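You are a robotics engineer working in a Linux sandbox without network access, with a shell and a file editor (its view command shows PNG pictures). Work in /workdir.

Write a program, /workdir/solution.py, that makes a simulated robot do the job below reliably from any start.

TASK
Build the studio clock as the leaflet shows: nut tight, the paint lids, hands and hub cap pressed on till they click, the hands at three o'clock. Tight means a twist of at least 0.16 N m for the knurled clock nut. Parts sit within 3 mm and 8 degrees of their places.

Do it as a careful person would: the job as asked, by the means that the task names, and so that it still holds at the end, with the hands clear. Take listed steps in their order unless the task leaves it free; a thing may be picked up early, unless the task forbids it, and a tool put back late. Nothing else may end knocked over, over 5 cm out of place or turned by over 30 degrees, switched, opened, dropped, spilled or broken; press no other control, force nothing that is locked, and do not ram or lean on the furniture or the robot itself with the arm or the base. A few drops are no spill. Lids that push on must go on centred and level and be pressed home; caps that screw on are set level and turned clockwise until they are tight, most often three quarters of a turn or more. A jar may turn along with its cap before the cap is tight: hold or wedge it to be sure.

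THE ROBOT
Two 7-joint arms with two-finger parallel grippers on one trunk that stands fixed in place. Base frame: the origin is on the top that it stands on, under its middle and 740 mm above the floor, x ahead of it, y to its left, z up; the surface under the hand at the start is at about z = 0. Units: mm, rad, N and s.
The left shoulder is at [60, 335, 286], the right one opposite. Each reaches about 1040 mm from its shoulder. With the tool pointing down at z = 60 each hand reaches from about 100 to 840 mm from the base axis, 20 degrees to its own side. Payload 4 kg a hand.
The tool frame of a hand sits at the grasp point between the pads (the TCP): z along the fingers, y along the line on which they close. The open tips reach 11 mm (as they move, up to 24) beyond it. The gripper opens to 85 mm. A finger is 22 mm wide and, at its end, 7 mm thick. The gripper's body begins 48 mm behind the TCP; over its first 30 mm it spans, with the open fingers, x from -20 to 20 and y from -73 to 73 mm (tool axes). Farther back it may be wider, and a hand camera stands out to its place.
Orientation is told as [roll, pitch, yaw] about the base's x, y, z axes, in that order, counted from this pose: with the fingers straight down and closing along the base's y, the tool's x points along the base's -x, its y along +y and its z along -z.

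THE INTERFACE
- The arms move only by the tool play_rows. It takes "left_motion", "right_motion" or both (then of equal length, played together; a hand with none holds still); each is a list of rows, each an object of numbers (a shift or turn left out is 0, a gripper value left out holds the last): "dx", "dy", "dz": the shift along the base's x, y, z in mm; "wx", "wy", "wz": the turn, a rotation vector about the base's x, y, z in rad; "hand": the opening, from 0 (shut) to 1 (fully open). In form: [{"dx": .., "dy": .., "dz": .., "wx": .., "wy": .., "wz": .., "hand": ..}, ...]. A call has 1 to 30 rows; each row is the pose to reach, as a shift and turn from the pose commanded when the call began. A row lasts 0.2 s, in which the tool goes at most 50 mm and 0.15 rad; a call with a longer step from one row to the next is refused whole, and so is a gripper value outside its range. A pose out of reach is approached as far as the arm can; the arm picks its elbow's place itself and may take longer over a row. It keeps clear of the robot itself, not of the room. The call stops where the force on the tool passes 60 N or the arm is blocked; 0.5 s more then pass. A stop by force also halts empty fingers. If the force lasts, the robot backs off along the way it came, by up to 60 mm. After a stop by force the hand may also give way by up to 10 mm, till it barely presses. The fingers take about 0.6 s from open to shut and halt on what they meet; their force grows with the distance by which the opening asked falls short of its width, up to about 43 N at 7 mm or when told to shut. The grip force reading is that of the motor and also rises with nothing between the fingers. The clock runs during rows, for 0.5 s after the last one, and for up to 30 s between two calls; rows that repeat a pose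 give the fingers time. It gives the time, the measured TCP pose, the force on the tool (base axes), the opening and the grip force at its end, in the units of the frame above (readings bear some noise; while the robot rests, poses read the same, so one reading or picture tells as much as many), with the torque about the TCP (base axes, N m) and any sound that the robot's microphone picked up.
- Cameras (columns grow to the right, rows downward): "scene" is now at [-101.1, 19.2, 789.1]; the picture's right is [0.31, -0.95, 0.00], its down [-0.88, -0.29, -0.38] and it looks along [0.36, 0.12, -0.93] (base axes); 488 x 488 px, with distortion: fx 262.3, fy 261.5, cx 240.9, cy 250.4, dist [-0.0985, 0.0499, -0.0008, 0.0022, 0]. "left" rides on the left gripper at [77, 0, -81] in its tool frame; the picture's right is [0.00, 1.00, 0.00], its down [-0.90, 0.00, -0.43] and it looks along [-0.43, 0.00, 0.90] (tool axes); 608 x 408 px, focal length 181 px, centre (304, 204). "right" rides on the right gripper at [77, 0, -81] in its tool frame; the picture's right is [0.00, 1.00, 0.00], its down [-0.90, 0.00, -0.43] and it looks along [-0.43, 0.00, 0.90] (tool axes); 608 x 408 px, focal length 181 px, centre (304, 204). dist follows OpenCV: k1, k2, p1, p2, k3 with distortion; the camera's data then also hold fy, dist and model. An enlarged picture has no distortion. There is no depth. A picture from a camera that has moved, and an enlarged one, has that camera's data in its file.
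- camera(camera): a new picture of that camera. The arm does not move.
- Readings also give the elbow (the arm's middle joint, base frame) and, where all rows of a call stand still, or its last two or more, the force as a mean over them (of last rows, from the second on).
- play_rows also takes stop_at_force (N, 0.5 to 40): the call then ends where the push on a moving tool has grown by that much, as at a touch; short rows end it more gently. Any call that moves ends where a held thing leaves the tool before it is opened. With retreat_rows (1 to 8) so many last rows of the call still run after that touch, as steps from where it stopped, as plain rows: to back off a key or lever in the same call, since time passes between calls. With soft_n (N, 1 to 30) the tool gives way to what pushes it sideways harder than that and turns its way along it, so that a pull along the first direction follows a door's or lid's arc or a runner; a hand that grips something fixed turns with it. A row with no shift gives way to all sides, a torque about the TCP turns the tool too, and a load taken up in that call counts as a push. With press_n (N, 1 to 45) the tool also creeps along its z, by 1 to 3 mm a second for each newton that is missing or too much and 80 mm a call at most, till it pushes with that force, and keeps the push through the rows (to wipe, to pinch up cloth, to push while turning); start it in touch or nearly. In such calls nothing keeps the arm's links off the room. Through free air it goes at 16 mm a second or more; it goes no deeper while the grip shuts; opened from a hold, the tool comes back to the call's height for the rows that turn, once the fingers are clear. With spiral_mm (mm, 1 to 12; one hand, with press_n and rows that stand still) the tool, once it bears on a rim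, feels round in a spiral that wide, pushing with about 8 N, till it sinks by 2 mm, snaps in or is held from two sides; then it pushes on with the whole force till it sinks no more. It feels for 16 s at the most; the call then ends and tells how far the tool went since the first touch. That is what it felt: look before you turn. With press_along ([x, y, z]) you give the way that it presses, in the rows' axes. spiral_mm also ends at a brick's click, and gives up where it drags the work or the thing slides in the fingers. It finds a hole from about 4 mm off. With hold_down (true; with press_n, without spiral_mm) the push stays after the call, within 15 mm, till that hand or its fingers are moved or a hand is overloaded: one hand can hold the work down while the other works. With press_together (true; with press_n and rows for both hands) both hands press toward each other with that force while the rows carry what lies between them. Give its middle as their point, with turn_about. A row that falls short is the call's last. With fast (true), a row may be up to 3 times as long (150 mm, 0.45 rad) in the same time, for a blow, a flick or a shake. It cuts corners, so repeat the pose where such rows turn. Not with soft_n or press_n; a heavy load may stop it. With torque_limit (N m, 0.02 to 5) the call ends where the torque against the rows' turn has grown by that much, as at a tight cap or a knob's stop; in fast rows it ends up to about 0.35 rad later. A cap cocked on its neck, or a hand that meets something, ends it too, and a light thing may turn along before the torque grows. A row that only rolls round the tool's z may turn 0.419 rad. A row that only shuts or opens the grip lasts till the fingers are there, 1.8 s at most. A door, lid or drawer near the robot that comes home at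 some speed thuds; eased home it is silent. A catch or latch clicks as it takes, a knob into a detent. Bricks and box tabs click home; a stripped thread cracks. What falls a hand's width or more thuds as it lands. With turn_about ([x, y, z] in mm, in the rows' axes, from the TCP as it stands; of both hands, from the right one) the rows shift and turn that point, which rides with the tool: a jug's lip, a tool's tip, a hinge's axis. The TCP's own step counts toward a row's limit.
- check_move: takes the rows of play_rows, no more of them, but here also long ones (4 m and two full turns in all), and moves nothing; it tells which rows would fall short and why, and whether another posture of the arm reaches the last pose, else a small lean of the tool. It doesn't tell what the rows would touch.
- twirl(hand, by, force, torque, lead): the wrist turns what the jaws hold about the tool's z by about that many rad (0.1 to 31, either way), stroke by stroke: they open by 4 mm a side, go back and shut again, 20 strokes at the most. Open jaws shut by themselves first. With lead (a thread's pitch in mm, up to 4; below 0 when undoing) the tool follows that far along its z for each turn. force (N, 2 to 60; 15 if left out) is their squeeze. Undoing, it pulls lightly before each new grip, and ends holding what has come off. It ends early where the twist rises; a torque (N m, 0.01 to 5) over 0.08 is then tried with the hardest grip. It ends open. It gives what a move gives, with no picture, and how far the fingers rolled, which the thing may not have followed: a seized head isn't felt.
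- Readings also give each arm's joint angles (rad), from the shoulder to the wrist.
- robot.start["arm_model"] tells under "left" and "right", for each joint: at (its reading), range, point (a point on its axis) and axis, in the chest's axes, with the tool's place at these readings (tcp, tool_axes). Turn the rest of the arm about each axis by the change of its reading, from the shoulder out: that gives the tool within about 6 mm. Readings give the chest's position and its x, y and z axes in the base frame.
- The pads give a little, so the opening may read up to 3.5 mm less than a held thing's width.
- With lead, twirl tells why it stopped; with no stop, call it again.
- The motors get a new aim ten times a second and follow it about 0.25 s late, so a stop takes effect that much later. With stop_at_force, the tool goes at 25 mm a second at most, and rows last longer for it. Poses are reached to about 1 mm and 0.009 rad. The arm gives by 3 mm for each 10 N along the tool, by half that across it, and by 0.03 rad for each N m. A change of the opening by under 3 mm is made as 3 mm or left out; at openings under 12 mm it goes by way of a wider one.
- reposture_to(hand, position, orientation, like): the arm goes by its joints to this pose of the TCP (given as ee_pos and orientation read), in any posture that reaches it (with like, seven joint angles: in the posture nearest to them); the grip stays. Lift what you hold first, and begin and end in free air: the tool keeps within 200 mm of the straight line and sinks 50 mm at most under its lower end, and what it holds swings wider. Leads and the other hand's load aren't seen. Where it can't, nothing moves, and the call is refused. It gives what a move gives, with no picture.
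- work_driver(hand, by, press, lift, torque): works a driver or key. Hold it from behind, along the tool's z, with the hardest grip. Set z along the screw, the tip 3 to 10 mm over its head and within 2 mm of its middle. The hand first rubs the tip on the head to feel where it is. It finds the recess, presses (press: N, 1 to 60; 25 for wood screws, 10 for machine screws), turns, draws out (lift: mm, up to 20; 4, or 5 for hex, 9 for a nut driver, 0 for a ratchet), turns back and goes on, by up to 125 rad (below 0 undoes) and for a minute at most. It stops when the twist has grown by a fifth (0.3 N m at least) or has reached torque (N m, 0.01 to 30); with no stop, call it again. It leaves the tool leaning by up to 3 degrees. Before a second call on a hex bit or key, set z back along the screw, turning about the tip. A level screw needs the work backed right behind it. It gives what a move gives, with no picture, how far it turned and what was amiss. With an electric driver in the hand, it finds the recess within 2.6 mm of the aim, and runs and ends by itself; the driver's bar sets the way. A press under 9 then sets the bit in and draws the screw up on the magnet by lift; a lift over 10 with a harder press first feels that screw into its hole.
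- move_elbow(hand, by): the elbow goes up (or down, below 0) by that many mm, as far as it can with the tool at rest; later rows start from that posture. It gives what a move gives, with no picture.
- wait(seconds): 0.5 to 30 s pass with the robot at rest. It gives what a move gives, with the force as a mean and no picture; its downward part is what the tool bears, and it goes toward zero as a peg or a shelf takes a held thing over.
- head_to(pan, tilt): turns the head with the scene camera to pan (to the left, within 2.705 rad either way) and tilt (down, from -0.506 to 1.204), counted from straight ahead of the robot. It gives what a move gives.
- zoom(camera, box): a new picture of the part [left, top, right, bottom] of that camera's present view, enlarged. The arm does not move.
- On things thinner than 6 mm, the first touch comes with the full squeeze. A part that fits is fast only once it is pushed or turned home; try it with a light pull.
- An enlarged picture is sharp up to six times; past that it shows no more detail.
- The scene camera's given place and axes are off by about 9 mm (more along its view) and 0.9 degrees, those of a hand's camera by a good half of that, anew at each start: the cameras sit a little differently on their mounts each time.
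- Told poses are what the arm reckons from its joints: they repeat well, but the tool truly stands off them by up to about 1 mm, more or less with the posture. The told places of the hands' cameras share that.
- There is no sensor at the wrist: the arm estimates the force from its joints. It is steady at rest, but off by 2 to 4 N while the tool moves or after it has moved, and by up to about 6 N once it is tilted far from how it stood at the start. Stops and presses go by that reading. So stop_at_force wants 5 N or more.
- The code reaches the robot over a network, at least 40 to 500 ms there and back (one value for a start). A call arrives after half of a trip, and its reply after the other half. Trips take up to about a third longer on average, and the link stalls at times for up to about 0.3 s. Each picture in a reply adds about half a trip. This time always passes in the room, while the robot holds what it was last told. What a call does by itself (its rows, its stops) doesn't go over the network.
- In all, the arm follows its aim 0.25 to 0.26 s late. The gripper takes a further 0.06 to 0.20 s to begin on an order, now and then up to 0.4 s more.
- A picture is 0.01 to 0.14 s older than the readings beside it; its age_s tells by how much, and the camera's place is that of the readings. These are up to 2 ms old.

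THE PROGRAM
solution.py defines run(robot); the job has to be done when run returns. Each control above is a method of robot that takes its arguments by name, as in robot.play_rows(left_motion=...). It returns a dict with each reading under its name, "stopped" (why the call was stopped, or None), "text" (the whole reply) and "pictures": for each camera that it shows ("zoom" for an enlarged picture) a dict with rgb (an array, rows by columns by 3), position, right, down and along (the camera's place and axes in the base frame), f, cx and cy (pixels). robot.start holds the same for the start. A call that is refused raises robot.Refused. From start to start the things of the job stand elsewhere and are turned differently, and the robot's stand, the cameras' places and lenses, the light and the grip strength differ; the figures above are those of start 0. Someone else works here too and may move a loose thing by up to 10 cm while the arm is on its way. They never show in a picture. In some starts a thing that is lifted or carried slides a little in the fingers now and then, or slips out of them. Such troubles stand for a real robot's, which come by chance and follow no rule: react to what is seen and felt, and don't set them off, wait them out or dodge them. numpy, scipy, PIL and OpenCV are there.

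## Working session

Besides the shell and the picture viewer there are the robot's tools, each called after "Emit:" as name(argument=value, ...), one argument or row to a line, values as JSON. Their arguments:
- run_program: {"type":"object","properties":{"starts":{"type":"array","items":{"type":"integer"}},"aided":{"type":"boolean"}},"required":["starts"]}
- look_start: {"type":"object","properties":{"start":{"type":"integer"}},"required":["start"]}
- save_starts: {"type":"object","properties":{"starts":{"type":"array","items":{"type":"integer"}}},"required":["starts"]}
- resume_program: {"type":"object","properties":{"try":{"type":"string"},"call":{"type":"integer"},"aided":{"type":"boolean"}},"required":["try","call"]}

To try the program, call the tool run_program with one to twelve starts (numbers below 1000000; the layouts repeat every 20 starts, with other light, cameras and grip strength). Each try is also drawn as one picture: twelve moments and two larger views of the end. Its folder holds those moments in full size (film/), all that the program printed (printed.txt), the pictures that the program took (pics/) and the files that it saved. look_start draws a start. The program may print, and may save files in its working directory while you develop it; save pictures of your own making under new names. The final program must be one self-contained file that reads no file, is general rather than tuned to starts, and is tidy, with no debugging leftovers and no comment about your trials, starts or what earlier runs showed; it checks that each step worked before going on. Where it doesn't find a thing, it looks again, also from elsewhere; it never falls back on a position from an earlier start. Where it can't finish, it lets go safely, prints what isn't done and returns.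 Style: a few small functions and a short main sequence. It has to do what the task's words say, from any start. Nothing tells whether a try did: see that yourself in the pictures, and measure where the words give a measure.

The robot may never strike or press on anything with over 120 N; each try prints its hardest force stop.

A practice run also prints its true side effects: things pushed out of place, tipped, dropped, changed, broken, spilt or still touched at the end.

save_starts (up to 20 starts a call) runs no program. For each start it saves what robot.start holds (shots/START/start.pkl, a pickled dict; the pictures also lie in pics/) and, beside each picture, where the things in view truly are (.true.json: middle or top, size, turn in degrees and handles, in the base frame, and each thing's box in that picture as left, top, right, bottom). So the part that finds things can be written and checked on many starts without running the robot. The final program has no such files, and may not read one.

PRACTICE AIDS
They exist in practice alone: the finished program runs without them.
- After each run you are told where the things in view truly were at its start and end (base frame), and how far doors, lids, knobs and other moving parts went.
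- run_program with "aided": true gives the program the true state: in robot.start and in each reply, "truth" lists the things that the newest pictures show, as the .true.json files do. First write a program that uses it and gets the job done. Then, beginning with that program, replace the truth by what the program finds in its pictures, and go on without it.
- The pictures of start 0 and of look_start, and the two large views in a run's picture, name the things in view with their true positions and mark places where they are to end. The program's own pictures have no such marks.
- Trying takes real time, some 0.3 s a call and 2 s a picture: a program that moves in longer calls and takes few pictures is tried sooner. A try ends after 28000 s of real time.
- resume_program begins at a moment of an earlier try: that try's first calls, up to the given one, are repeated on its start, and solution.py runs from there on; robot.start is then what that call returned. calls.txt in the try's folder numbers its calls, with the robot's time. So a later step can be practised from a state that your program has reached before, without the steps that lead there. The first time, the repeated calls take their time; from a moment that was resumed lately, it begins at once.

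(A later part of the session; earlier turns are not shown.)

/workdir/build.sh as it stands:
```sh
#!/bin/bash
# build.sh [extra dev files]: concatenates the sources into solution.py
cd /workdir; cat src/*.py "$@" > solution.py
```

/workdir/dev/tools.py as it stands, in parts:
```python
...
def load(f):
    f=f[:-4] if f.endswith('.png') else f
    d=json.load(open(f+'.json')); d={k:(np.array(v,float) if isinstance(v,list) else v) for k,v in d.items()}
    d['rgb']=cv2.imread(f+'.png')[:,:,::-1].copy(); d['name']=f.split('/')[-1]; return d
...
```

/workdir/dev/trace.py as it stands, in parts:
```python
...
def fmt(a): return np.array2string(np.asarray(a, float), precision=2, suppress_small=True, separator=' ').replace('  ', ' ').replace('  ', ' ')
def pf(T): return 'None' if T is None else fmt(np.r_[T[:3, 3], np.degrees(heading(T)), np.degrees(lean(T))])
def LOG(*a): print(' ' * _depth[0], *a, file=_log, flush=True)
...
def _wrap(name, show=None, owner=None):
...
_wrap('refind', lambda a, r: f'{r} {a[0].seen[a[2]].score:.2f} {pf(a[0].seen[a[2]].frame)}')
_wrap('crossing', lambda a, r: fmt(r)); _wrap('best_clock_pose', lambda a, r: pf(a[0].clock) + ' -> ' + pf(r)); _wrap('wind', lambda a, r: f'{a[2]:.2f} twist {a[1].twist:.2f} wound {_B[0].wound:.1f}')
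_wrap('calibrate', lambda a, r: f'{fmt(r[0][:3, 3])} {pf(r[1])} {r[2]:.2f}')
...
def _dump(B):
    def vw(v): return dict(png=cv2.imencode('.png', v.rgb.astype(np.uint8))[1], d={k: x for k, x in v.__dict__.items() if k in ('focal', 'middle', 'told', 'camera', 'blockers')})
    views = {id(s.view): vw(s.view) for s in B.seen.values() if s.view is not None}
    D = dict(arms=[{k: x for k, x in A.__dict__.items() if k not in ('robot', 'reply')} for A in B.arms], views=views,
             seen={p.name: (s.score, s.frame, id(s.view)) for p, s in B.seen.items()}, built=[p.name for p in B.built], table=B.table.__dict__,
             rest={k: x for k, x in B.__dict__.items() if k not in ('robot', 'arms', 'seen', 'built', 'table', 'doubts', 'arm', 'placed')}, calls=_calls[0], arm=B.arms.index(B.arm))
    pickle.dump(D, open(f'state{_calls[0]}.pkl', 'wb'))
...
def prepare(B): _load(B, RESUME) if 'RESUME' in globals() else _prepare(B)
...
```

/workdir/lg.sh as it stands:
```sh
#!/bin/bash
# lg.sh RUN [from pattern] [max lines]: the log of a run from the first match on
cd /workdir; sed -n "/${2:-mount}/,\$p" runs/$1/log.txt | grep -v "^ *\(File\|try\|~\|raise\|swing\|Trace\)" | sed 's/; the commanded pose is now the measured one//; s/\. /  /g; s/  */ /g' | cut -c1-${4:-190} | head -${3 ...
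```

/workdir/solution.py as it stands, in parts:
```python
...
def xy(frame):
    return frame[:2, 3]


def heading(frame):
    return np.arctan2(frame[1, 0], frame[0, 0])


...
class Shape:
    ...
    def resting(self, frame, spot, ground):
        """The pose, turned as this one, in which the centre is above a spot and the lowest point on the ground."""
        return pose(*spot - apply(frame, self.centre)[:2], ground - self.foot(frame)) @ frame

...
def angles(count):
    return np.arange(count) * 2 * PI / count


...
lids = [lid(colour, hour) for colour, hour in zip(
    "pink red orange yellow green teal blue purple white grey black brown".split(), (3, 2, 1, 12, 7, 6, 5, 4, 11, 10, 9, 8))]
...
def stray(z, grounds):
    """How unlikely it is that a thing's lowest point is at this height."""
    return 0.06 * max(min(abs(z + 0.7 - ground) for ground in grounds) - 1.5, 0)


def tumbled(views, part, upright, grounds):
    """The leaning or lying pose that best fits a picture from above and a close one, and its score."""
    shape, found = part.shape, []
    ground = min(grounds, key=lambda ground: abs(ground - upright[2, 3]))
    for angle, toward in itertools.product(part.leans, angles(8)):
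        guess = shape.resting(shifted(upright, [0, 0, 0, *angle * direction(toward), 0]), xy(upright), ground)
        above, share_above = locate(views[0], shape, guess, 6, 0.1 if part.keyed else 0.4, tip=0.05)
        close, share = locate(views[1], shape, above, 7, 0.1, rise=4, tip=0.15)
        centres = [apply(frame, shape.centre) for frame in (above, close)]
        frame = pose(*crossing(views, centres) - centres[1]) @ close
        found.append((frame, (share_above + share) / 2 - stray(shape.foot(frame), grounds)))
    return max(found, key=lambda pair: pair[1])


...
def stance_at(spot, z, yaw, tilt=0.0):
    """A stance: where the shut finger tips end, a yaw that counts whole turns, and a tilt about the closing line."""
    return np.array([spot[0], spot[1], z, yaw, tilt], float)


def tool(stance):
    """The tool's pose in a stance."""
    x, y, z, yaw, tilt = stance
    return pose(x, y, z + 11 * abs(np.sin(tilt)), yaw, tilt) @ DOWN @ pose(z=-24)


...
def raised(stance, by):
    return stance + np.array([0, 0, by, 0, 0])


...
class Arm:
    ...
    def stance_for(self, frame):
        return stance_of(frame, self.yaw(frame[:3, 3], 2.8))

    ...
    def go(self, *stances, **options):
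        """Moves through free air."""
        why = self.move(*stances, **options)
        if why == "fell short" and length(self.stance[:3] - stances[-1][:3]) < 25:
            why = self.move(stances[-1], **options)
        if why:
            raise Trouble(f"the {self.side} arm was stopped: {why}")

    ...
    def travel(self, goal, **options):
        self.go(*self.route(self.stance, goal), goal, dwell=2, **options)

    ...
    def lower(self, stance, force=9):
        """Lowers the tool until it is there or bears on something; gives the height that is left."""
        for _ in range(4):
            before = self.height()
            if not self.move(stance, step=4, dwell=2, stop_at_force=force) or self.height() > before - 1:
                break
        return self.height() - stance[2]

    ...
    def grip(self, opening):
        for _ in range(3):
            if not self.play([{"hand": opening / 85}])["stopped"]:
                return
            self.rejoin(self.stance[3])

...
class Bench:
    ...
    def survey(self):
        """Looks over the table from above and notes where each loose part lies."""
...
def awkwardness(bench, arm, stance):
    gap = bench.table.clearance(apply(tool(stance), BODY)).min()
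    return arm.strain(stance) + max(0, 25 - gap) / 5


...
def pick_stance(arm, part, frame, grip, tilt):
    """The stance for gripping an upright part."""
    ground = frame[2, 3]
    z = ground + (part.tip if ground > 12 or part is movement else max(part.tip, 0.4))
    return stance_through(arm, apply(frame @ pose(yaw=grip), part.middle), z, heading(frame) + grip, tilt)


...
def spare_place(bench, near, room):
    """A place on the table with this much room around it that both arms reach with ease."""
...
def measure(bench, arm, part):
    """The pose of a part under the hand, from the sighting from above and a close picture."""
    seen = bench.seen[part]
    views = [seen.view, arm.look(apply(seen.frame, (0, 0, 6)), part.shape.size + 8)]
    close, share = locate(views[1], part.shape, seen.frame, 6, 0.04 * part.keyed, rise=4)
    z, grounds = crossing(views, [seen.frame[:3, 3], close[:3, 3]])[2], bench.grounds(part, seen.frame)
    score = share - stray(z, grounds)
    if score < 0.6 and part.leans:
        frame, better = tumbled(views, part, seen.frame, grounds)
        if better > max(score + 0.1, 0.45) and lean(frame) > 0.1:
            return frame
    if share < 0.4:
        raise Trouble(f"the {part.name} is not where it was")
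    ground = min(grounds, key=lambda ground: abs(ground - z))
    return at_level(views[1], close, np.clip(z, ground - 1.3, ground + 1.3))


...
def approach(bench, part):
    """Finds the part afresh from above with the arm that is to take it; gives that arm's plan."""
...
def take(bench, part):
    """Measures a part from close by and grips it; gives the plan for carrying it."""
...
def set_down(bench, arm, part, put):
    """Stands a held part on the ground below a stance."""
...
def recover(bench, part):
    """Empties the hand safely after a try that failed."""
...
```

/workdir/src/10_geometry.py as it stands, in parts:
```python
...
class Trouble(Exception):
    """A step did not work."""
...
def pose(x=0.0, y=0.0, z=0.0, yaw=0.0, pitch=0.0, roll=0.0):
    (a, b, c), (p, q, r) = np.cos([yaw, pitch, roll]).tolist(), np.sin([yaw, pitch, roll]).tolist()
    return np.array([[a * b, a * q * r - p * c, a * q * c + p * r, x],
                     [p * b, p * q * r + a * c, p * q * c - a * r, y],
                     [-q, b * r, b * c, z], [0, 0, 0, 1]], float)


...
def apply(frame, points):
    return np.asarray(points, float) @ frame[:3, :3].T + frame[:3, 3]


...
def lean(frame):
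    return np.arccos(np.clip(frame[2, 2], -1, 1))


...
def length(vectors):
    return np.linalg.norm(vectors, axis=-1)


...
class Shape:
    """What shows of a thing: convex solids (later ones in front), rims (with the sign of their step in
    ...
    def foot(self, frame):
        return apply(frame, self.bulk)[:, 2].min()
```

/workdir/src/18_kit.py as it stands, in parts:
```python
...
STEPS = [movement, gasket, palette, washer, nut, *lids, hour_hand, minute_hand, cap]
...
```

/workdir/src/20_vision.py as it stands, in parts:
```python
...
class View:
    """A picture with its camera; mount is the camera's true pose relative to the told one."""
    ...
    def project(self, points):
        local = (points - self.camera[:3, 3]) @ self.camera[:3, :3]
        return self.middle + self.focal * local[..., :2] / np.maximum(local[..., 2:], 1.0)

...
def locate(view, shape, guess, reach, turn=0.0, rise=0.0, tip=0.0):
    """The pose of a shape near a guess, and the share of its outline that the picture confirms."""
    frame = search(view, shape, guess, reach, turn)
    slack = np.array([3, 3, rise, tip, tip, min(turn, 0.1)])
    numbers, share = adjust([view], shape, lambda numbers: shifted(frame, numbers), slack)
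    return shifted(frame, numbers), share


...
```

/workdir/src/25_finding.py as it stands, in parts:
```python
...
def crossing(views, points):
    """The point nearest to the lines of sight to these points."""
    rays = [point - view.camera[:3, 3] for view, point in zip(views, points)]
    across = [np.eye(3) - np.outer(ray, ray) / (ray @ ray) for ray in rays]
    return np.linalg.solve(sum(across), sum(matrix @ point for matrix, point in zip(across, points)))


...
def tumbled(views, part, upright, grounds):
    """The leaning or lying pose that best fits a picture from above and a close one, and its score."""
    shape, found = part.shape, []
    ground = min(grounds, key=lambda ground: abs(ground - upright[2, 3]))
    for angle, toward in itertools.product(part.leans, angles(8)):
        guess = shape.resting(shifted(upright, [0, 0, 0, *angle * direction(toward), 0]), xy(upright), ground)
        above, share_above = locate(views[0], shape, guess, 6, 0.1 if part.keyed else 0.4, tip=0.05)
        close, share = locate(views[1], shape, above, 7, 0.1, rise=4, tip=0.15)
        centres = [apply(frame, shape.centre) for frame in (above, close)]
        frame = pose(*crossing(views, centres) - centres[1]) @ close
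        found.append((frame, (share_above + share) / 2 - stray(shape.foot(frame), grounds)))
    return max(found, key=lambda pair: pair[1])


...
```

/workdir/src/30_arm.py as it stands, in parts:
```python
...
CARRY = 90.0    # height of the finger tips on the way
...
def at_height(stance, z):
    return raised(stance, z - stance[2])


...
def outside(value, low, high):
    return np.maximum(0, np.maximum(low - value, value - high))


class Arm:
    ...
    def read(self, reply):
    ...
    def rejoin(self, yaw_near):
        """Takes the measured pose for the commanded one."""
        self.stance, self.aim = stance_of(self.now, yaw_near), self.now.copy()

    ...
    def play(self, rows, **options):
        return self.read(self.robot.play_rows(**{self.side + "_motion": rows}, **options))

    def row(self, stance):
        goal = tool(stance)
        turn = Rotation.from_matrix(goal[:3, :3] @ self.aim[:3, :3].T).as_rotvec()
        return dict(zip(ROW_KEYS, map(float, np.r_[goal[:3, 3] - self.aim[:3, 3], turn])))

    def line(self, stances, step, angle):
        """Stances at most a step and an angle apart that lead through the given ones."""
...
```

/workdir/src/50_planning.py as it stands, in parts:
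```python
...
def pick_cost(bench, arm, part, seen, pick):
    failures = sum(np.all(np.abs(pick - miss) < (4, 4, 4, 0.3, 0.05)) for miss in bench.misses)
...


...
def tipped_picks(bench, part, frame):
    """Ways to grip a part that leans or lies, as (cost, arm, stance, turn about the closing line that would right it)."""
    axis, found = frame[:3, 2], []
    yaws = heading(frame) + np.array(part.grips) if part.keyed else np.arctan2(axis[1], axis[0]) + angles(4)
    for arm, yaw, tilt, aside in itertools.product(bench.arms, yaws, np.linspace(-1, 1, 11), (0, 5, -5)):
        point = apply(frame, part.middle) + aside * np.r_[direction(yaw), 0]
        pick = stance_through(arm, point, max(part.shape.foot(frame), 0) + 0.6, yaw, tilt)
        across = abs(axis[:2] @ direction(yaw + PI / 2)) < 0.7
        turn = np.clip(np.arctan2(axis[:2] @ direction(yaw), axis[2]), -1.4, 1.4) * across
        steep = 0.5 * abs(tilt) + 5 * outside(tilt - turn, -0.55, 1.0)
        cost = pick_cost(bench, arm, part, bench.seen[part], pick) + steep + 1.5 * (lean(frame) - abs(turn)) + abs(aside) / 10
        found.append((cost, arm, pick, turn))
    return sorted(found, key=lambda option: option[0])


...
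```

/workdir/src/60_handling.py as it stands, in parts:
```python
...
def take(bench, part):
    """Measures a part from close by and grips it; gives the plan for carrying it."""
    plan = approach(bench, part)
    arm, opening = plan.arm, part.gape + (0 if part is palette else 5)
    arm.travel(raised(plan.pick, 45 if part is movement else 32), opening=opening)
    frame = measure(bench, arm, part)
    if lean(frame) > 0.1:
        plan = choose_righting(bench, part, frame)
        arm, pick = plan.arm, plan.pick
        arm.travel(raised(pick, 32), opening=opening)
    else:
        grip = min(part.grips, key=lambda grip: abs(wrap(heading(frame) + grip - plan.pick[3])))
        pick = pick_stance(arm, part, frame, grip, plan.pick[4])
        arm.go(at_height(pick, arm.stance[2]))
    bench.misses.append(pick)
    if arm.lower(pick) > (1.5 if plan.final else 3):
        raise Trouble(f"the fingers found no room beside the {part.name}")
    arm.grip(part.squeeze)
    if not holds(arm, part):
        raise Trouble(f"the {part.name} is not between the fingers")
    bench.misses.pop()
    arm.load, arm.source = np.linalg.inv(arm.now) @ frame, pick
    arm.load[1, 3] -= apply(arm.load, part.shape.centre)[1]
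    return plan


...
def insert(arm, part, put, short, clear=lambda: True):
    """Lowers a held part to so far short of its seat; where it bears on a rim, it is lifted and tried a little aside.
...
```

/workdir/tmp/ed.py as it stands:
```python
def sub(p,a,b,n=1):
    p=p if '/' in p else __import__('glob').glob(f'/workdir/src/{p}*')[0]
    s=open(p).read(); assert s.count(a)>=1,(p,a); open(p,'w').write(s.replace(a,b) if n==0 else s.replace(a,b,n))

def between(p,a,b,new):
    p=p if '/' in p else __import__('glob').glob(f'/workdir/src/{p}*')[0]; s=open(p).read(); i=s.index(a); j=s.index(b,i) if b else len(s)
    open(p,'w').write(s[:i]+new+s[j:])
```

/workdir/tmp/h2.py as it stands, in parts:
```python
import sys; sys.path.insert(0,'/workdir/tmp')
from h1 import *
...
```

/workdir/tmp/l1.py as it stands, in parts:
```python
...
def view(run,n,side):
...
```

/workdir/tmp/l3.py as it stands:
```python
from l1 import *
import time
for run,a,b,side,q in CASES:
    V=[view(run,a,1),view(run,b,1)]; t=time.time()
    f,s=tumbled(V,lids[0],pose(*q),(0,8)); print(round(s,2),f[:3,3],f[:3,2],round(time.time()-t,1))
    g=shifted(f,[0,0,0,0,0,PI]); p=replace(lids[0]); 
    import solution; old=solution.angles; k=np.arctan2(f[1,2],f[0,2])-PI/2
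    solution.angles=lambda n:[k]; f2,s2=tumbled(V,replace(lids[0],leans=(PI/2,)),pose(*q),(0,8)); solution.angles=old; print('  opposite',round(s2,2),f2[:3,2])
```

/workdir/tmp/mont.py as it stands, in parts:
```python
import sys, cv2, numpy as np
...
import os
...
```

```bash
cd /workdir && python3 - <<'E'
import sys; sys.path.insert(0,'/workdir/tmp')
from ed import *
sub('25','shape, found = part.shape, []','shape, found = Shape(part.shape.solids) if part.shape.solids else part.shape, []')
E
./build.sh; cd tmp; OMP_NUM_THREADS=1 python3 l3.py; cat > l4.py <<'E'
from l1 import *
import re
P={p.name:p for p in STEPS}
for run in sys.argv[1:]:
    L=open(f'/workdir/runs/{run}/log.txt').read().split('\n'); side=None
    pics=[(int(f.split('/')[-1].split('_')[0]),json.load(open(f))) for f in sorted(glob.glob(f'/workdir/runs/{run}/pics/*zoom.json'))]; pics.sort(key=lambda p:p[0])
    for i,l in enumerate(L):
        if 'choose' in l: side=int('right' in l); pick=[float(x) for x in re.findall(r'-?[\d.]+',l.split('[')[1])]
        if 'refind True' in l: ref=[float(x) for x in re.findall(r'-?[\d.]+',l.split('[')[1])]
        if l.strip().startswith('take') and ('lid' in l or 'cap' in l or 'nut' in l):
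            part=P[l.strip()[5:].split(' #')[0]]; s0=float(re.findall(r' s([\d.]+)',L[i+1])[0]) if 'measure' in L[i+1] else 1
            if s0>0.66: continue
            k=[j for j,(n,d) in enumerate(pics) if 130<d['position'][2]<165 and 60<length(np.array(d['position'][:2])-ref[:2])<95 and d['f']>1000 and pics[j-1][1]['position'][2]>180 and pics[j-1][1]['f']<700 and length(View(dict(d,rgb=np.zeros((1,1,3)))).project(np.array(ref[:3])+[0,0,6])-[304,204])<60]
            if not k: continue
            V=[view(run,pics[k[0]-1][0],side),view(run,pics[k[0]][0],side)]; g=pose(*ref[:3])
            close,share=locate(V[1],part.shape,g,6,0,rise=4); z=crossing(V,[g[:3,3],close[:3,3]])[2]
            f,s=tumbled(V,part,g,(0,8)); print(run[-2:],part.name,f'{s0} up {share:.2f} z{z:.1f} | {s:.2f} lean {lean(f):.2f} foot {part.shape.foot(f):.1f}',flush=True)
E
export OMP_NUM_THREADS=1; (python3 l4.py 047_start43 047_start46 047_start48 047_start53 > a.txt &  python3 l4.py 047_start49 047_start50 047_start51 047_start56 > b.txt; wait); cat a.txt b.txt
```

```text
0.79 [ 356.2  -295.07   11.35] [-0.28  0.96 -0.08] 3.0
  opposite 0.65 [ 0.3  -0.95  0.09]
0.85 [ 302.67 -248.2    10.86] [-0.94  0.33 -0.  ] 2.8
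  opposite 0.67 [ 0.94 -0.34 -0.05]
0.82 [264.89 -62.75  11.81] [ 0.77 -0.63  0.01] 2.9
  opposite 0.71 [-0.77  0.64  0.02]
43 white lid 0.0 up 0.00 z12.3 | 0.37 lean 0.34 foot 6.8
46 grey lid 0.5 up 0.45 z-1.1 | 0.44 lean 2.84 foot -3.6
48 pink lid 0.0 up 0.00 z-0.8 | 0.42 lean 3.12 foot 4.8
49 green lid 0.64 up 0.65 z-1.5 | 0.61 lean 3.12 foot -5.1
49 white lid 0.0 up 0.00 z6.5 | 0.50 lean 3.14 foot -2.2
49 grey lid 0.63 up 0.47 z0.3 | 0.48 lean 0.25 foot -1.0
50 orange lid 0.64 up 0.82 z-0.9 | 0.85 lean 3.12 foot -4.2
50 grey lid 0.49 up 0.48 z-0.8 | 0.52 lean 3.09 foot -4.0
51 grey lid 0.62 up 0.66 z-0.6 | 0.68 lean 3.11 foot -4.5
56 pink lid 0.2 up 0.37 z22.1 | 0.05 lean 2.76 foot 16.2
56 pink lid 0.47 up 0.48 z22.7 | 0.06 lean 2.75 foot 16.1
56 pink lid 0.48 up 0.47 z24.5 | -0.01 lean 2.78 foot 17.5
56 pink lid 0.46 up 0.46 z25.7 | 0.03 lean 2.77 foot 17.4
56 pink lid 0.49 up 0.50 z25.7 | 0.00 lean 2.78 foot 17.5
```

```bash
cd /workdir && python3 - <<'E'
import sys; sys.path.insert(0,'/workdir/tmp')
from ed import *
sub('25','The leaning or lying pose that best fits','The upright, leaning or lying pose that best fits')
sub('25','in itertools.product(part.leans, angles(8)):','in [(0, 0), *itertools.product(part.leans, angles(8))]:')
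sub('25','(share_above + share) / 2 - stray(shape.foot(frame), grounds)','np.sqrt(share_above * share) - stray(shape.foot(frame), grounds) - 0.05 * (lean(frame) > 0.1)')
sub('60','''    score = share - stray(z, grounds)
    if score < 0.6 and part.leans:
        frame, better = tumbled(views, part, seen.frame, grounds)
        if better > max(score + 0.1, 0.45) and lean(frame) > 0.1:''','''    if part.leans and share - stray(z, grounds) < 0.65:
        frame, score = tumbled(views, part, seen.frame, grounds)
        if score > max(0.4, share - 0.1) and lean(frame) > 0.1:''')
E
./build.sh; cd tmp; export OMP_NUM_THREADS=1; (python3 l4.py 047_start43 047_start46 047_start48 047_start53 > a.txt &  python3 l4.py 047_start49 047_start50 047_start51 > b.txt; wait); cat a.txt b.txt
cd ..; cat > dev/t1.py <<'E'


def knock(B, part, turn, drop=0):
    """test only: lays an upright part over"""
    plan = approach(B, part); arm = plan.arm
    arm.travel(raised(plan.pick, 32), opening=part.gape + 5); frame = measure(B, arm, part)
    pick = pick_stance(arm, part, frame, plan.pick[3] - heading(frame), -0.4); arm.go(raised(pick, 32)); arm.lower(pick); arm.grip(0)
    arm.load = np.linalg.inv(arm.now) @ frame; spare = spare_place(B, frame, 85); puts = []
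    for yaw in angles(12):
        goal = part.shape.resting(tool(stance_at((0, 0), 0, yaw, pick[4] + turn)) @ arm.load, xy(spare), 0)
        puts.append(arm.stance_for(goal @ np.linalg.inv(arm.load)))
    put = min(puts, key=lambda put: awkwardness(B, arm, put)); LOG('knock', fmt(put)); set_down(B, arm, part, raised(put, drop))

def stand(B, part):
    for _ in range(5):
        try:
            plan = take(B, part)
            if plan.final: print(part.name, 'upright', pf(plan.arm.now @ plan.arm.load)); set_down(B, plan.arm, part, plan.arm.source); return
            set_down(B, plan.arm, part, raised(plan.put, -1))
        except (Trouble, B.robot.Refused) as e:
            LOG(e); recover(B, part)
            if part not in B.seen: B.survey()

def _run(robot):
    B = Bench(robot); prepare(B); _dump(B)
    for part in (cap, minute_hand, nut): stand(B, part)
    knock(B, lids[0], 1.4); stand(B, lids[0])
E
./build.sh dev/trace.py dev/t1.py; python3 -c "import ast;ast.parse(open('/workdir/solution.py').read())"
```

```text
43 white lid 0.0 up 0.00 z12.3 | -0.04 lean 3.10 foot 12.2
46 grey lid 0.5 up 0.45 z-1.1 | 0.64 lean 0.06 foot -3.3
48 pink lid 0.0 up 0.00 z-0.8 | -0.03 lean 2.72 foot 12.2
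49 green lid 0.64 up 0.65 z-1.5 | 0.65 lean 0.08 foot -4.0
49 white lid 0.0 up 0.00 z6.5 | -0.05 lean 0.35 foot -2.2
49 grey lid 0.63 up 0.47 z0.3 | 0.64 lean 0.03 foot -1.5
50 orange lid 0.64 up 0.82 z-0.9 | 1.00 lean 0.04 foot -1.0
50 grey lid 0.49 up 0.48 z-0.8 | 0.57 lean 0.06 foot -3.2
51 grey lid 0.62 up 0.66 z-0.6 | 0.64 lean 0.02 foot -2.6
```

```bash
cd /workdir && python3 - <<'E'
import sys; sys.path.insert(0,'/workdir/tmp')
from ed import *
sub('25',' - 0.05 * (lean(frame) > 0.1)',' - 0.05 * (angle > 0)')
sub('60','and lean(frame) > 0.1:\n            return frame','and lean(frame) > 0.7 * part.leans[0]:\n            return frame')
E
./build.sh dev/trace.py dev/t1.py
```

```text
(no output)
```

Emit:
run_program(
  starts=[5,18],
  aided=true,
)

```text
start 5: the program ran to its end; ended at 327 s after 153 calls; force stops 0; side effects: none; picture: runs/048_start5/film.png
truly, at the start (base frame, mm): clock back middle [297.0, 248.0, 15.0], turned -64.0 degrees; clock movement middle [496.0, -143.0, 31.0], turned 103.0 degrees; rubber gasket middle [226.0, 38.0, 17.0], turned -87.0 degrees; wooden palette middle [275.0, 524.0, 34.0], turned -7.0 degrees; brass washer middle [275.0, 41.0, 17.0], turned -87.0 degrees; knurled clock nut middle [337.0, 2.0, 13.0], turned -110.0 degrees; yellow paint lid middle [110.0, 11.0, 11.0], turned 61.0 degrees; orange paint lid middle [155.0, -96.0, 11.0], turned -77.0 degrees; red paint lid middle [253.0, -46.0, 11.0], turned 73.0 degrees; pink paint lid middle [368.0, -50.0, 11.0], turned -91.0 degrees; purple paint lid middle [375.0, -201.0, 11.0], turned 38.0 degrees; blue paint lid middle [370.0, -151.0, 11.0], turned 2.0 degrees; teal paint lid middle [303.0, -50.0, 11.0], turned -99.0 degrees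; green paint lid middle [414.0, -52.0, 11.0], turned -93.0 degrees; brown paint lid middle [282.0, -178.0, 11.0], turned 65.0 degrees; black paint lid middle [485.0, -78.0, 11.0], turned -96.0 degrees
truly, at the end (base frame, mm): clock back middle [297.0, 248.0, 15.0], turned -64.0 degrees; clock movement middle [496.0, -143.0, 31.0], turned 103.0 degrees; rubber gasket middle [226.0, 38.0, 17.0], turned -87.0 degrees; wooden palette middle [275.0, 524.0, 34.0], turned -7.0 degrees; brass washer middle [275.0, 41.0, 17.0], turned -87.0 degrees; knurled clock nut middle [336.0, 2.0, 13.0], turned -108.0 degrees; yellow paint lid middle [110.0, 11.0, 11.0], turned 61.0 degrees; orange paint lid middle [155.0, -96.0, 11.0], turned -77.0 degrees; red paint lid middle [253.0, -46.0, 11.0], turned 73.0 degrees; pink paint lid middle [367.0, -49.0, 11.0], turned -81.0 degrees; purple paint lid middle [375.0, -201.0, 11.0], turned 38.0 degrees; blue paint lid middle [370.0, -151.0, 11.0], turned 2.0 degrees; teal paint lid middle [303.0, -50.0, 11.0], turned -99.0 degrees; green paint lid middle [414.0, -52.0, 11.0], turned -93.0 degrees; brown paint lid middle [282.0, -178.0, 11.0], turned 65.0 degrees; black paint lid middle [485.0, -78.0, 11.0], turned -96.0 degrees
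#73 hub cap is not between fingers
hub cap upright [ 312.69 -267.76 -0.33 -18.84 0. ]
minute hand upright [461.72 -30.54 1.3 100.3 0. ]
nut upright [335.77 1.9 7.73 0.  0. ]
#153 left arm  row 4 (left hand): held thing left tool; commanded
CRASH <run_path>.Trouble: the left arm was stopped: stopped in row 4 (left hand): the held thing left the tool; the commanded pose is now the measured one

built 0 cpu 54

start 18: the program ran to its end; ended at 349 s after 161 calls; force stops 0; side effects: none; picture: runs/048_start18/film.png
truly, at the start (base frame, mm): clock back middle [186.0, 149.0, 15.0], turned 15.0 degrees; clock movement middle [430.0, 174.0, 31.0], turned 146.0 degrees; rubber gasket middle [218.0, -60.0, 17.0], turned -91.0 degrees; wooden palette middle [340.0, 423.0, 34.0], turned -7.0 degrees; brass washer middle [268.0, -61.0, 17.0], turned -91.0 degrees; knurled clock nut middle [244.0, -10.0, 11.0], turned 149.0 degrees; yellow paint lid middle [162.0, -78.0, 11.0], turned 61.0 degrees; orange paint lid middle [200.0, -161.0, 11.0], turned -109.0 degrees; red paint lid middle [224.0, -274.0, 11.0], turned 75.0 degrees; pink paint lid middle [339.0, -142.0, 11.0], turned 25.0 degrees; purple paint lid middle [285.0, -327.0, 11.0], turned 157.0 degrees; blue paint lid middle [362.0, -214.0, 11.0], turned -138.0 degrees; teal paint lid middle [263.0, -142.0, 11.0], turned -93.0 degrees; green paint lid middle [472.0, -148.0, 11.0], turned -62.0 degrees; brown paint lid middle [251.0, -212.0, 11.0], turned -112.0 degrees; black paint lid middle [422.0, -151.0, 11.0], turned 18.0 degrees
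truly, at the end (base frame, mm): clock back middle [186.0, 149.0, 15.0], turned 15.0 degrees; clock movement middle [430.0, 174.0, 31.0], turned 146.0 degrees; rubber gasket middle [209.0, -59.0, 17.0], turned -91.0 degrees; wooden palette middle [340.0, 423.0, 34.0], turned -7.0 degrees; knurled clock nut middle [354.0, 92.0, 5.0], turned 151.0 degrees; yellow paint lid middle [162.0, -78.0, 11.0], turned 61.0 degrees; orange paint lid middle [200.0, -161.0, 11.0], turned -109.0 degrees; red paint lid middle [224.0, -274.0, 11.0], turned 75.0 degrees; pink paint lid middle [342.0, 236.0, 11.0], turned -114.0 degrees; teal paint lid middle [263.0, -142.0, 11.0], turned -93.0 degrees; green paint lid middle [472.0, -148.0, 11.0], turned -62.0 degrees; brown paint lid middle [251.0, -212.0, 11.0], turned -112.0 degrees; black paint lid middle [422.0, -151.0, 11.0], turned 18.0 degrees; short clock hand middle [353.0, -59.0, 12.0], turned -92.0 degrees; cork bumper middle [105.0, 787.0, 17.0], turned -90.0 degrees; brass thumb nut middle [143.0, 839.0, 14.0], turned -90.0 degrees
hub cap upright [ 465.42 -101.58 7.33 0.  0. ]
minute hand upright [ 421.16 -13.98 7.86 -111.65 0. ]
nut upright [355.72 91.99 -0.88 -20.65 0. ]
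pink lid upright [ 341.7 236.39 -0.5 -175.87 0. ]
built 0 cpu 56
```

```bash
cd /workdir; ./lg.sh 048_start5 "take hub" 48 170 | grep -v "^ *choose [0-9]"; echo ....; ./lg.sh 048_start18 "take nut" 50 170 | grep -v "^ *choose [0-9]"
```

```text
 take hub cap #53 t125
 refind True 0.56 [513.55 68.39 -0.55 0 0 ]
 loc measure v11 s0.45 [516.08 68.17 -1.78 0 0 ] d [ 2.52 -0.23 -1.23] 0.0
 crossing [513.56 68.26 2.08]
 crossing [513.88 68.43 7.22]
 crossing [515.01 67.72 4.36]
 crossing [514.97 68.07 5.53]
 crossing [515.41 68.83 4.84]
 crossing [515.45 69.15 4.99]
 crossing [515.65 68.94 4.6 ]
 crossing [514.48 68.7 5.21]
 crossing [514.54 68.78 5.13]
 crossing [514.15 69.1 5.71]
 crossing [513.71 68.49 7.38]
 crossing [514.03 68.42 6.71]
 crossing [514.04 68.83 6.58]
 crossing [513.7 68.94 7.07]
 crossing [513.6 69.09 6.88]
 crossing [513.73 69.22 5.1 ]
 crossing [513.79 68.56 4.8 ]
 crossing [513.75 68.04 4.75]
 crossing [515.75 67.57 1.75]
 crossing [515.05 67.81 2.74]
 crossing [515.76 68.86 4.43]
 crossing [515.05 69.62 4.42]
 crossing [514.54 68.97 3.85]
 crossing [514.43 68.33 4.02]
 crossing [514.01 68.53 4.76]
 crossing [513.86 68.88 4.82]
 tumbled v12 v13 0.67 [518.31 71.54 5.05] axis [-0.79 -0.61 -0.05]
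 choose_righting 4.2 left [507.35 63.14 0.6 3.8 0.8 ] [ 312.01 -268.84 9.4 3.67 -0.6 ]
 lower -0.1 [507.79 63.12 0.52 3.79 0.8 ] F[ 2.2 -1.2 0.6] o26.0 
 grip 0 -> [507.79 63.12 0.52 3.79 0.8 ] F[ 2 -1.3 0.6] o0.0 
 !! TROUBLE the hub cap is not between the fingers
 the hub cap is not between the fingers
 recover hub cap #73 t182
 grip 21 -> [507.79 63.12 0.52 3.79 0.8 ] F[ 1.9 -1.3 0.6] o20.7 
 take hub cap #75 t184
 reaches NO left hand would fall short: row 7, 14, 15, 16, 17, 18, 19, 20 (row 7: joint 6, 7 at its end (1 is at the shoulder); short by 1.0 mm and 0.122 rad; another pos
 refind True 0.52 [513.49 68.38 -1.16 0 0 ]
 loc measure v14 s0.42 [516.45 68.54 -2.33 0 0 ] d [ 2.95 0.16 -1.17] 0.0
 crossing [513.5 68.43 2.14]
 crossing [513.91 68.33 6.77]
 crossing [515.04 67.59 4.61]
....
 take nut #86 t206
 refind True 0.70 [245.75 -8.16 3.96 0 0 ]
 loc measure v13 s0.28 [245.52 -7.24 3.52 0 0 ] d [-0.24 0.92 -0.43] 0.0
 crossing [245.52 -8.04 2.08]
 crossing [245.41 -8.24 10.63]
 crossing [245.62 -6.92 4.18]
 crossing [245.71 -6.99 4.26]
 crossing [244.5 -8.82 10.66]
 crossing [244.9 -9.47 10.1 ]
 crossing [245.55 -9.55 11.3 ]
 crossing [245.93 -9.18 12.08]
 crossing [246.17 -8.63 12.32]
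 crossing [246.22 -7.11 4.31]
 crossing [245.83 -6.06 9.39]
 crossing [243.76 -5.61 8.32]
 crossing [243.56 -9.48 9.67]
 crossing [245.19 -10.57 9.75]
 crossing [245.27 -10.58 9.75]
 crossing [245.8 -10.29 10.45]
 crossing [249.05 -9.17 6.55]
 crossing [246.36 -6.14 9.47]
 tumbled v14 v15 0.71 [245.1 -13.45 5.66] axis [0.03 0.57 0.82]
 choose_righting 2.3 right [245.48 -7 0.6 -1.63 -0.2 ] [355 96.94 -3.05 -1.57 0.41]
 move fell short [245.99 -6.91 3.06 -1.63 -0.21] F[-2.3 -1 5.5] o34.4 q[ 0.77 0.8 -0.53 1.89 0.61 0.84 -0.16]
 lower 2.7 [246.85 -6.32 3.31 -1.63 -0.2 ] F[-1.8 -0.1 -0.3] o34.4 stopped in row 3 (right hand): touch
 grip 0 -> [247 -6.1 4.21 -1.63 -0.2 ] F[-1.4 -0.1 1.7] o21.2 
 set_down right nut #101 t247
 lower 0.8 [354.8 96.61 -0.2 -1.57 0.41] F[-0.5 0.8 1.4] o21.2 
 grip 29 -> [354.55 96.51 -0.4 -1.57 0.41] F[-1.1 1 -1.1] o29.2 
 take nut #105 t255
 refind True 0.97 [356.19 91.87 0.11 -20.65 0 ]
 loc measure v16 s0.97 [355.33 92.13 -0.69 -20.65 0 ] d [-0.86 0.26 -0.8 ] 0.0
 crossing [355.76 91.98 -0.88]
 lower -0.6 [355.6 91.91 0 -1.67 0 ] F[-2.5 1 2.4] o34.4 
 grip 0 -> [355.71 92.06 0.28 -1.67 0 ] F[-2.4 0.9 2.6] o21.2 
 set_down right nut #114 t267
 lower 0.2 [354.8 92.01 0.8 -1.67 0 ] F[-1 -1.9 1.5] o21.2 
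 grip 29 -> [354.8 92.01 0.8 -1.67 0 ] F[-0.9 -1.7 1.7] o29.2 
 refind True 0.79 [ 341 -142.02 -1.29 0 0 ]
 loc measure v17 s0.92 [ 340.55 -140.96 0.63 0 0 ] d [-0.45 1.06 1.92] 0.0
 crossing [ 340.65 -141.92 -1.09]
 lower 0.2 [ 340.66 -141.78 8.11 -1.83 -0.4 ] F[-0.8 0 -1.1] o35.7 
 grip 0 -> [ 340.76 -141.68 8.31 -1.83 -0.4 ] F[-0.7 0.1 -0.7] o23.5 
 knock [ 443.85 -242.78 4.97 -2.09 1 ]
```

```bash
cd /workdir && python3 - <<'E'
import sys; sys.path.insert(0,'/workdir/tmp')
from ed import *
sub('/workdir/dev/trace.py',"_wrap('crossing', lambda a, r: fmt(r))","_wrap('crossing', lambda a, r: fmt(r) if _depth[0] < 9 and __import__('sys')._getframe(2).f_code.co_name == 'measure' else '')")
E
./lg.sh 048_start5 "#75" 200 150 | grep -v "^ *\(choose [0-9]\|crossing\)" | sed -n '4,22p'; echo ....; ./lg.sh 048_start18 "knock" 200 150 | grep -v "^ *\(choose [0-9]\|crossing\)" | head -20; python3 tmp/mont.py tmp/m.png 3 0.7 runs/048_start5/v01{2,3,5}.jpg runs/048_start18/v01{4,5,9}.jpg
```

```text
 loc measure v14 s0.42 [516.45 68.54 -2.33 0 0 ] d [ 2.95 0.16 -1.17] 0.0
 tumbled v15 v16 0.60 [518.3 71.6 5.13] axis [-0.79 -0.6 -0.05]
 choose_righting 4.6 left [513.26 67.77 0.6 0.65 -0.6 ] [ 311.62 -269.07 0.06 0.52 0.8 ]
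 lower 1.0 [513.3 67.72 1.59 0.65 -0.6 ] F[-1.2 -2.1 2.9] o25.6 
 grip 0 -> [513.2 67.72 0.39 0.65 -0.6 ] F[ 0.4 -1.2 -0.6] o12.7 
 set_down left hub cap #99 t248
 lower 1.2 [ 311.56 -268.9 0.25 0.52 0.8 ] F[-0.1 1.5 0.6] o12.7 
 grip 21 -> [ 312.07 -269.15 0.06 0.53 0.8 ] F[0.8 1.3 1.1] o20.3 
 take hub cap #104 t259
 refind True 0.94 [ 312.65 -267.69 -0.84 -18.84 0 ]
 loc measure v17 s0.88 [ 312.9 -267.46 -0.94 -18.84 0 ] d [ 0.25 0.23 -0.1 ] 0.0
 lower -0.4 [ 312.6 -267.73 0.98 0.72 -0 ] F[0.3 1 0.9] o25.6 
 grip 0 -> [ 312.7 -267.73 1.18 0.72 -0 ] F[0.3 1 1.1] o13.1 
 set_down left hub cap #113 t270
 lower 0.0 [ 313.1 -267.43 1.38 0.72 -0 ] F[-0.2 -1.3 -0.2] o13.1 
 grip 21 -> [ 313.1 -267.43 1.28 0.72 -0 ] F[-0.2 -1.4 -0.3] o21.3 
 take minute hand #117 t276
 refind True 0.78 [461.55 -30.99 8.12 100.32 0 ]
 loc measure v18 s0.69 [461.92 -32.2 4.33 100.3 0 ] d [ 0.38 -1.21 -3.79] -0.0
....
 knock [ 443.85 -242.78 4.97 -2.09 1 ]
 set_down right pink lid #127 t287
 lower 0.3 [ 443.24 -242.79 5.26 -2.09 1 ] F[ 1.1 -0.3 -1 ] o23.5 
 grip 30 -> [ 443.24 -242.79 5.26 -2.09 1 ] F[ 1.3 -0.2 -1 ] o30.4 
 take pink lid #132 t296
 refind True 0.67 [ 444.7 -244.28 1.02 -27.34 0 ]
 loc measure v18 s0.30 [ 442.81 -243.95 -0.79 -27.34 0 ] d [-1.89 0.34 -1.81] 0.0
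 tumbled v19 v20 0.89 [ 448.33 -234.97 10.7 ] axis [-0.52 -0.86 0.02]
 reaches NO right hand would fall short: row 13 (row 13: the arm would meet the other arm; short by 33.0 mm and 0.0 rad; another posture of the arm re
 choose_righting 1.6 right [ 442.92 -243.97 0.6 -2.11 0.8 ] [338.83 242.02 5.57 -4.19 -0.6 ]
 lower -0.4 [ 443.12 -244.13 0.18 -2.11 0.8 ] F[1.4 0 1.2] o35.7 
 grip 0 -> [ 443.12 -244.23 0.18 -2.11 0.8 ] F[1.2 0 1.1] o23.5 
 set_down right pink lid #143 t317
 lower 1.0 [338.59 241.71 5.58 -4.19 -0.6 ] F[-1.7 -2.8 0.6] o23.5 
 grip 30 -> [338.79 241.61 4.38 -4.19 -0.6 ] F[-1.6 -2.8 -1.1] o30.4 
 take pink lid #148 t330
 refind True 0.84 [ 341.25 235.84 -1.04 -175.87 0 ]
 loc measure v21 s0.79 [ 342.36 235.89 1.06 -175.87 0 ] d [1.11 0.05 2.1 ] 0.0
 lower 0.1 [341.59 236.39 8.57 -3.85 0 ] F[-3 0.6 1.7] o34.9 
 grip 0 -> [341.59 236.49 8.77 -3.85 0 ] F[-3.1 0.5 1.8] o23.5 
```

View /workdir/tmp/m.png

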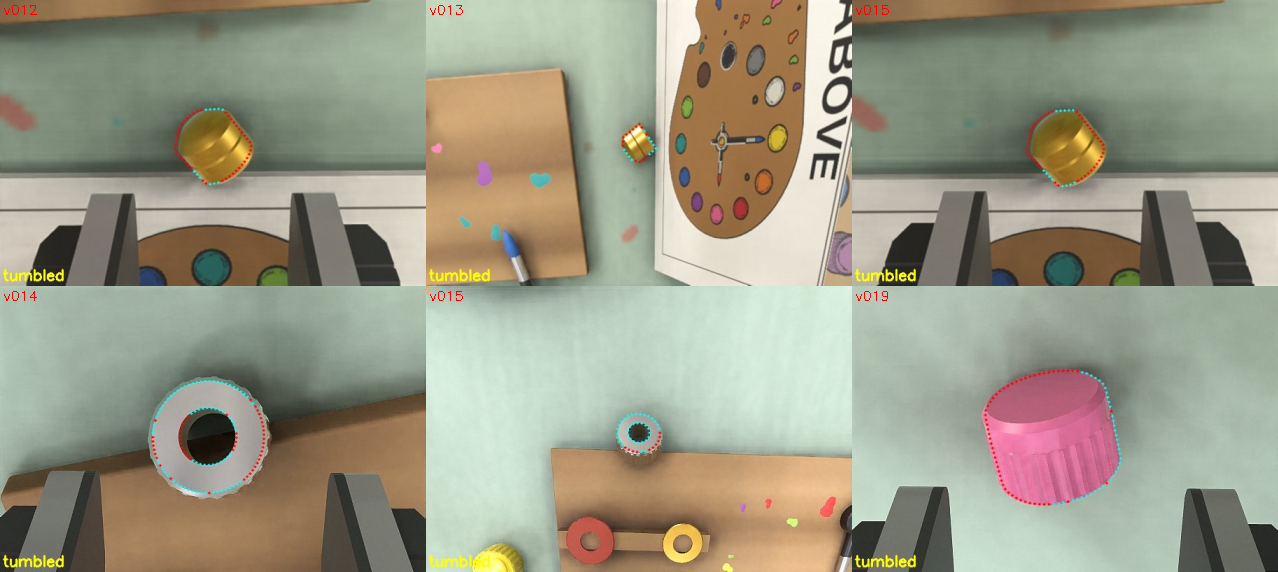

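```bash
cd /workdir && python3 - <<'E'
import sys; sys.path.insert(0,'/workdir/tmp')
from ed import *
between('50','        steep = 0.5 * abs(tilt)','        found.append((cost, arm, pick, turn))','''        x, _, z = apply(np.linalg.inv(tool(pick)) @ frame, part.shape.centre)
        cost = (pick_cost(bench, arm, part, bench.seen[part], pick) + 0.6 * outside(x, -6, 6) + 0.6 * outside(z, 0, 22)
                + 0.5 * abs(tilt) + 5 * outside(tilt - turn, -0.55, 1.0) + 1.5 * (lean(frame) - abs(turn)) + abs(aside) / 20)
''')
sub('60','(1.5 if plan.final else 3)','(5 if lean(frame) > 0.1 else 1.5)')
E
cat > dev/drop.py <<'E'


# ======== practice only: lets parts fall once, to try the recovery
_hover = hover; _dropped = set()
def hover(B, arm, part):
    if part.name in DROPS and part not in _dropped:
        _dropped.add(part); arm.go(at_height(arm.stance, CARRY)); goal = arm.stance.copy(); goal[:2] += 60 * (xy(B.clock) - goal[:2]) / length(xy(B.clock) - goal[:2])
        rows = [arm.row(s) for s in arm.line([goal], 20, 0.1)]; rows[0]['hand'] = (part.gape + 4) / 85
        arm.play(rows); arm.rejoin(arm.stance[3]); arm.grip(0); print('let fall', part.name); LOG('LET FALL', part.name); raise Trouble('practice drop')
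    return _hover(B, arm, part)
E
echo 'DROPS = ["red lid", "teal lid", "brown lid"]' > tmp/drops.py; ./build.sh dev/trace.py dev/drop.py tmp/drops.py; python3 -c "import solution"
```

```text
(no output)
```

Emit:
run_program(
  starts=[5,18],
  aided=true,
)

```text
start 5: the program ran to its end; ended at 1372 s after 847 calls; force stops 0; side effects: none; picture: runs/049_start5/film.png
truly, at the start (base frame, mm): clock back middle [297.0, 248.0, 15.0], turned -64.0 degrees; clock movement middle [496.0, -143.0, 31.0], turned 103.0 degrees; rubber gasket middle [226.0, 38.0, 17.0], turned -87.0 degrees; wooden palette middle [275.0, 524.0, 34.0], turned -7.0 degrees; brass washer middle [275.0, 41.0, 17.0], turned -87.0 degrees; knurled clock nut middle [337.0, 2.0, 13.0], turned -110.0 degrees; yellow paint lid middle [110.0, 11.0, 11.0], turned 61.0 degrees; orange paint lid middle [155.0, -96.0, 11.0], turned -77.0 degrees; red paint lid middle [253.0, -46.0, 11.0], turned 73.0 degrees; pink paint lid middle [368.0, -50.0, 11.0], turned -91.0 degrees; purple paint lid middle [375.0, -201.0, 11.0], turned 38.0 degrees; blue paint lid middle [370.0, -151.0, 11.0], turned 2.0 degrees; teal paint lid middle [303.0, -50.0, 11.0], turned -99.0 degrees; green paint lid middle [414.0, -52.0, 11.0], turned -93.0 degrees; brown paint lid middle [282.0, -178.0, 11.0], turned 65.0 degrees; black paint lid middle [485.0, -78.0, 11.0], turned -96.0 degrees
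truly, at the end (base frame, mm): clock back middle [298.0, 245.0, 15.0], turned 11.0 degrees; wooden palette middle [262.0, 238.0, 26.0], turned 11.0 degrees; brass washer middle [298.0, 245.0, 31.0], turned -153.0 degrees; knurled clock nut middle [298.0, 245.0, 36.0], turned -84.0 degrees; yellow paint lid middle [282.0, 324.0, 36.0], turned 43.0 degrees; orange paint lid middle [324.0, 321.0, 36.0], turned 25.0 degrees; red paint lid middle [358.0, 298.0, 36.0], turned 17.0 degrees; pink paint lid middle [376.0, 261.0, 36.0], turned -35.0 degrees; purple paint lid middle [373.0, 219.0, 36.0], turned 64.0 degrees; blue paint lid middle [350.0, 185.0, 36.0], turned 29.0 degrees; teal paint lid middle [313.0, 167.0, 36.0], turned -143.0 degrees; green paint lid middle [272.0, 169.0, 36.0], turned -127.0 degrees; brown paint lid middle [238.0, 192.0, 36.0], turned 93.0 degrees; black paint lid middle [219.0, 230.0, 36.0], turned -115.0 degrees; grey paint lid middle [222.0, 271.0, 36.0], turned -162.0 degrees; white paint lid middle [245.0, 305.0, 36.0], turned 33.0 degrees
let fall red lid
#359 practice drop
let fall teal lid
#504 practice drop
let fall brown lid
#677 practice drop
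built 20 cpu 128

start 18: the program ran to its end; ended at 1450 s after 811 calls; force stops 0; side effects: clock brown lid is still touched; picture: runs/049_start18/film.png
truly, at the start (base frame, mm): clock back middle [186.0, 149.0, 15.0], turned 15.0 degrees; clock movement middle [430.0, 174.0, 31.0], turned 146.0 degrees; rubber gasket middle [218.0, -60.0, 17.0], turned -91.0 degrees; wooden palette middle [340.0, 423.0, 34.0], turned -7.0 degrees; brass washer middle [268.0, -61.0, 17.0], turned -91.0 degrees; knurled clock nut middle [244.0, -10.0, 11.0], turned 149.0 degrees; yellow paint lid middle [162.0, -78.0, 11.0], turned 61.0 degrees; orange paint lid middle [200.0, -161.0, 11.0], turned -109.0 degrees; red paint lid middle [224.0, -274.0, 11.0], turned 75.0 degrees; pink paint lid middle [339.0, -142.0, 11.0], turned 25.0 degrees; purple paint lid middle [285.0, -327.0, 11.0], turned 157.0 degrees; blue paint lid middle [362.0, -214.0, 11.0], turned -138.0 degrees; teal paint lid middle [263.0, -142.0, 11.0], turned -93.0 degrees; green paint lid middle [472.0, -148.0, 11.0], turned -62.0 degrees; brown paint lid middle [251.0, -212.0, 11.0], turned -112.0 degrees; black paint lid middle [422.0, -151.0, 11.0], turned 18.0 degrees
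truly, at the end (base frame, mm): clock back middle [186.0, 149.0, 15.0], turned -4.0 degrees; wooden palette middle [150.0, 151.0, 26.0], turned -4.0 degrees; knurled clock nut middle [187.0, 148.0, 36.0], turned 106.0 degrees; yellow paint lid middle [191.0, 228.0, 36.0], turned -47.0 degrees; orange paint lid middle [231.0, 215.0, 36.0], turned -128.0 degrees; red paint lid middle [258.0, 184.0, 36.0], turned 71.0 degrees; pink paint lid middle [266.0, 143.0, 36.0], turned 21.0 degrees; purple paint lid middle [253.0, 104.0, 36.0], turned 168.0 degrees; blue paint lid middle [222.0, 77.0, 36.0], turned 173.0 degrees; teal paint lid middle [181.0, 69.0, 36.0], turned -110.0 degrees; green paint lid middle [142.0, 82.0, 36.0], turned 9.0 degrees; brown paint lid middle [211.0, -728.0, 204.0], turned 97.0 degrees; black paint lid middle [106.0, 153.0, 36.0], turned 59.0 degrees; grey paint lid middle [120.0, 193.0, 36.0], turned -72.0 degrees; white paint lid middle [151.0, 220.0, 36.0], turned -141.0 degrees; short clock hand middle [365.0, -60.0, 12.0], turned -92.0 degrees
let fall red lid
#379 practice drop
let fall teal lid
#524 practice drop
let fall brown lid
#707 practice drop
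#750 brown lid is not between fingers
#762 brown lid is not between fingers
#774 brown lid is not between fingers
#790 fingers found no room beside brown lid
#809 brown lid is not between fingers
Stopped: the brown lid is not between the fingers. Not fitted: brown lid, hour hand, minute hand, hub cap
built 16 cpu 146
```

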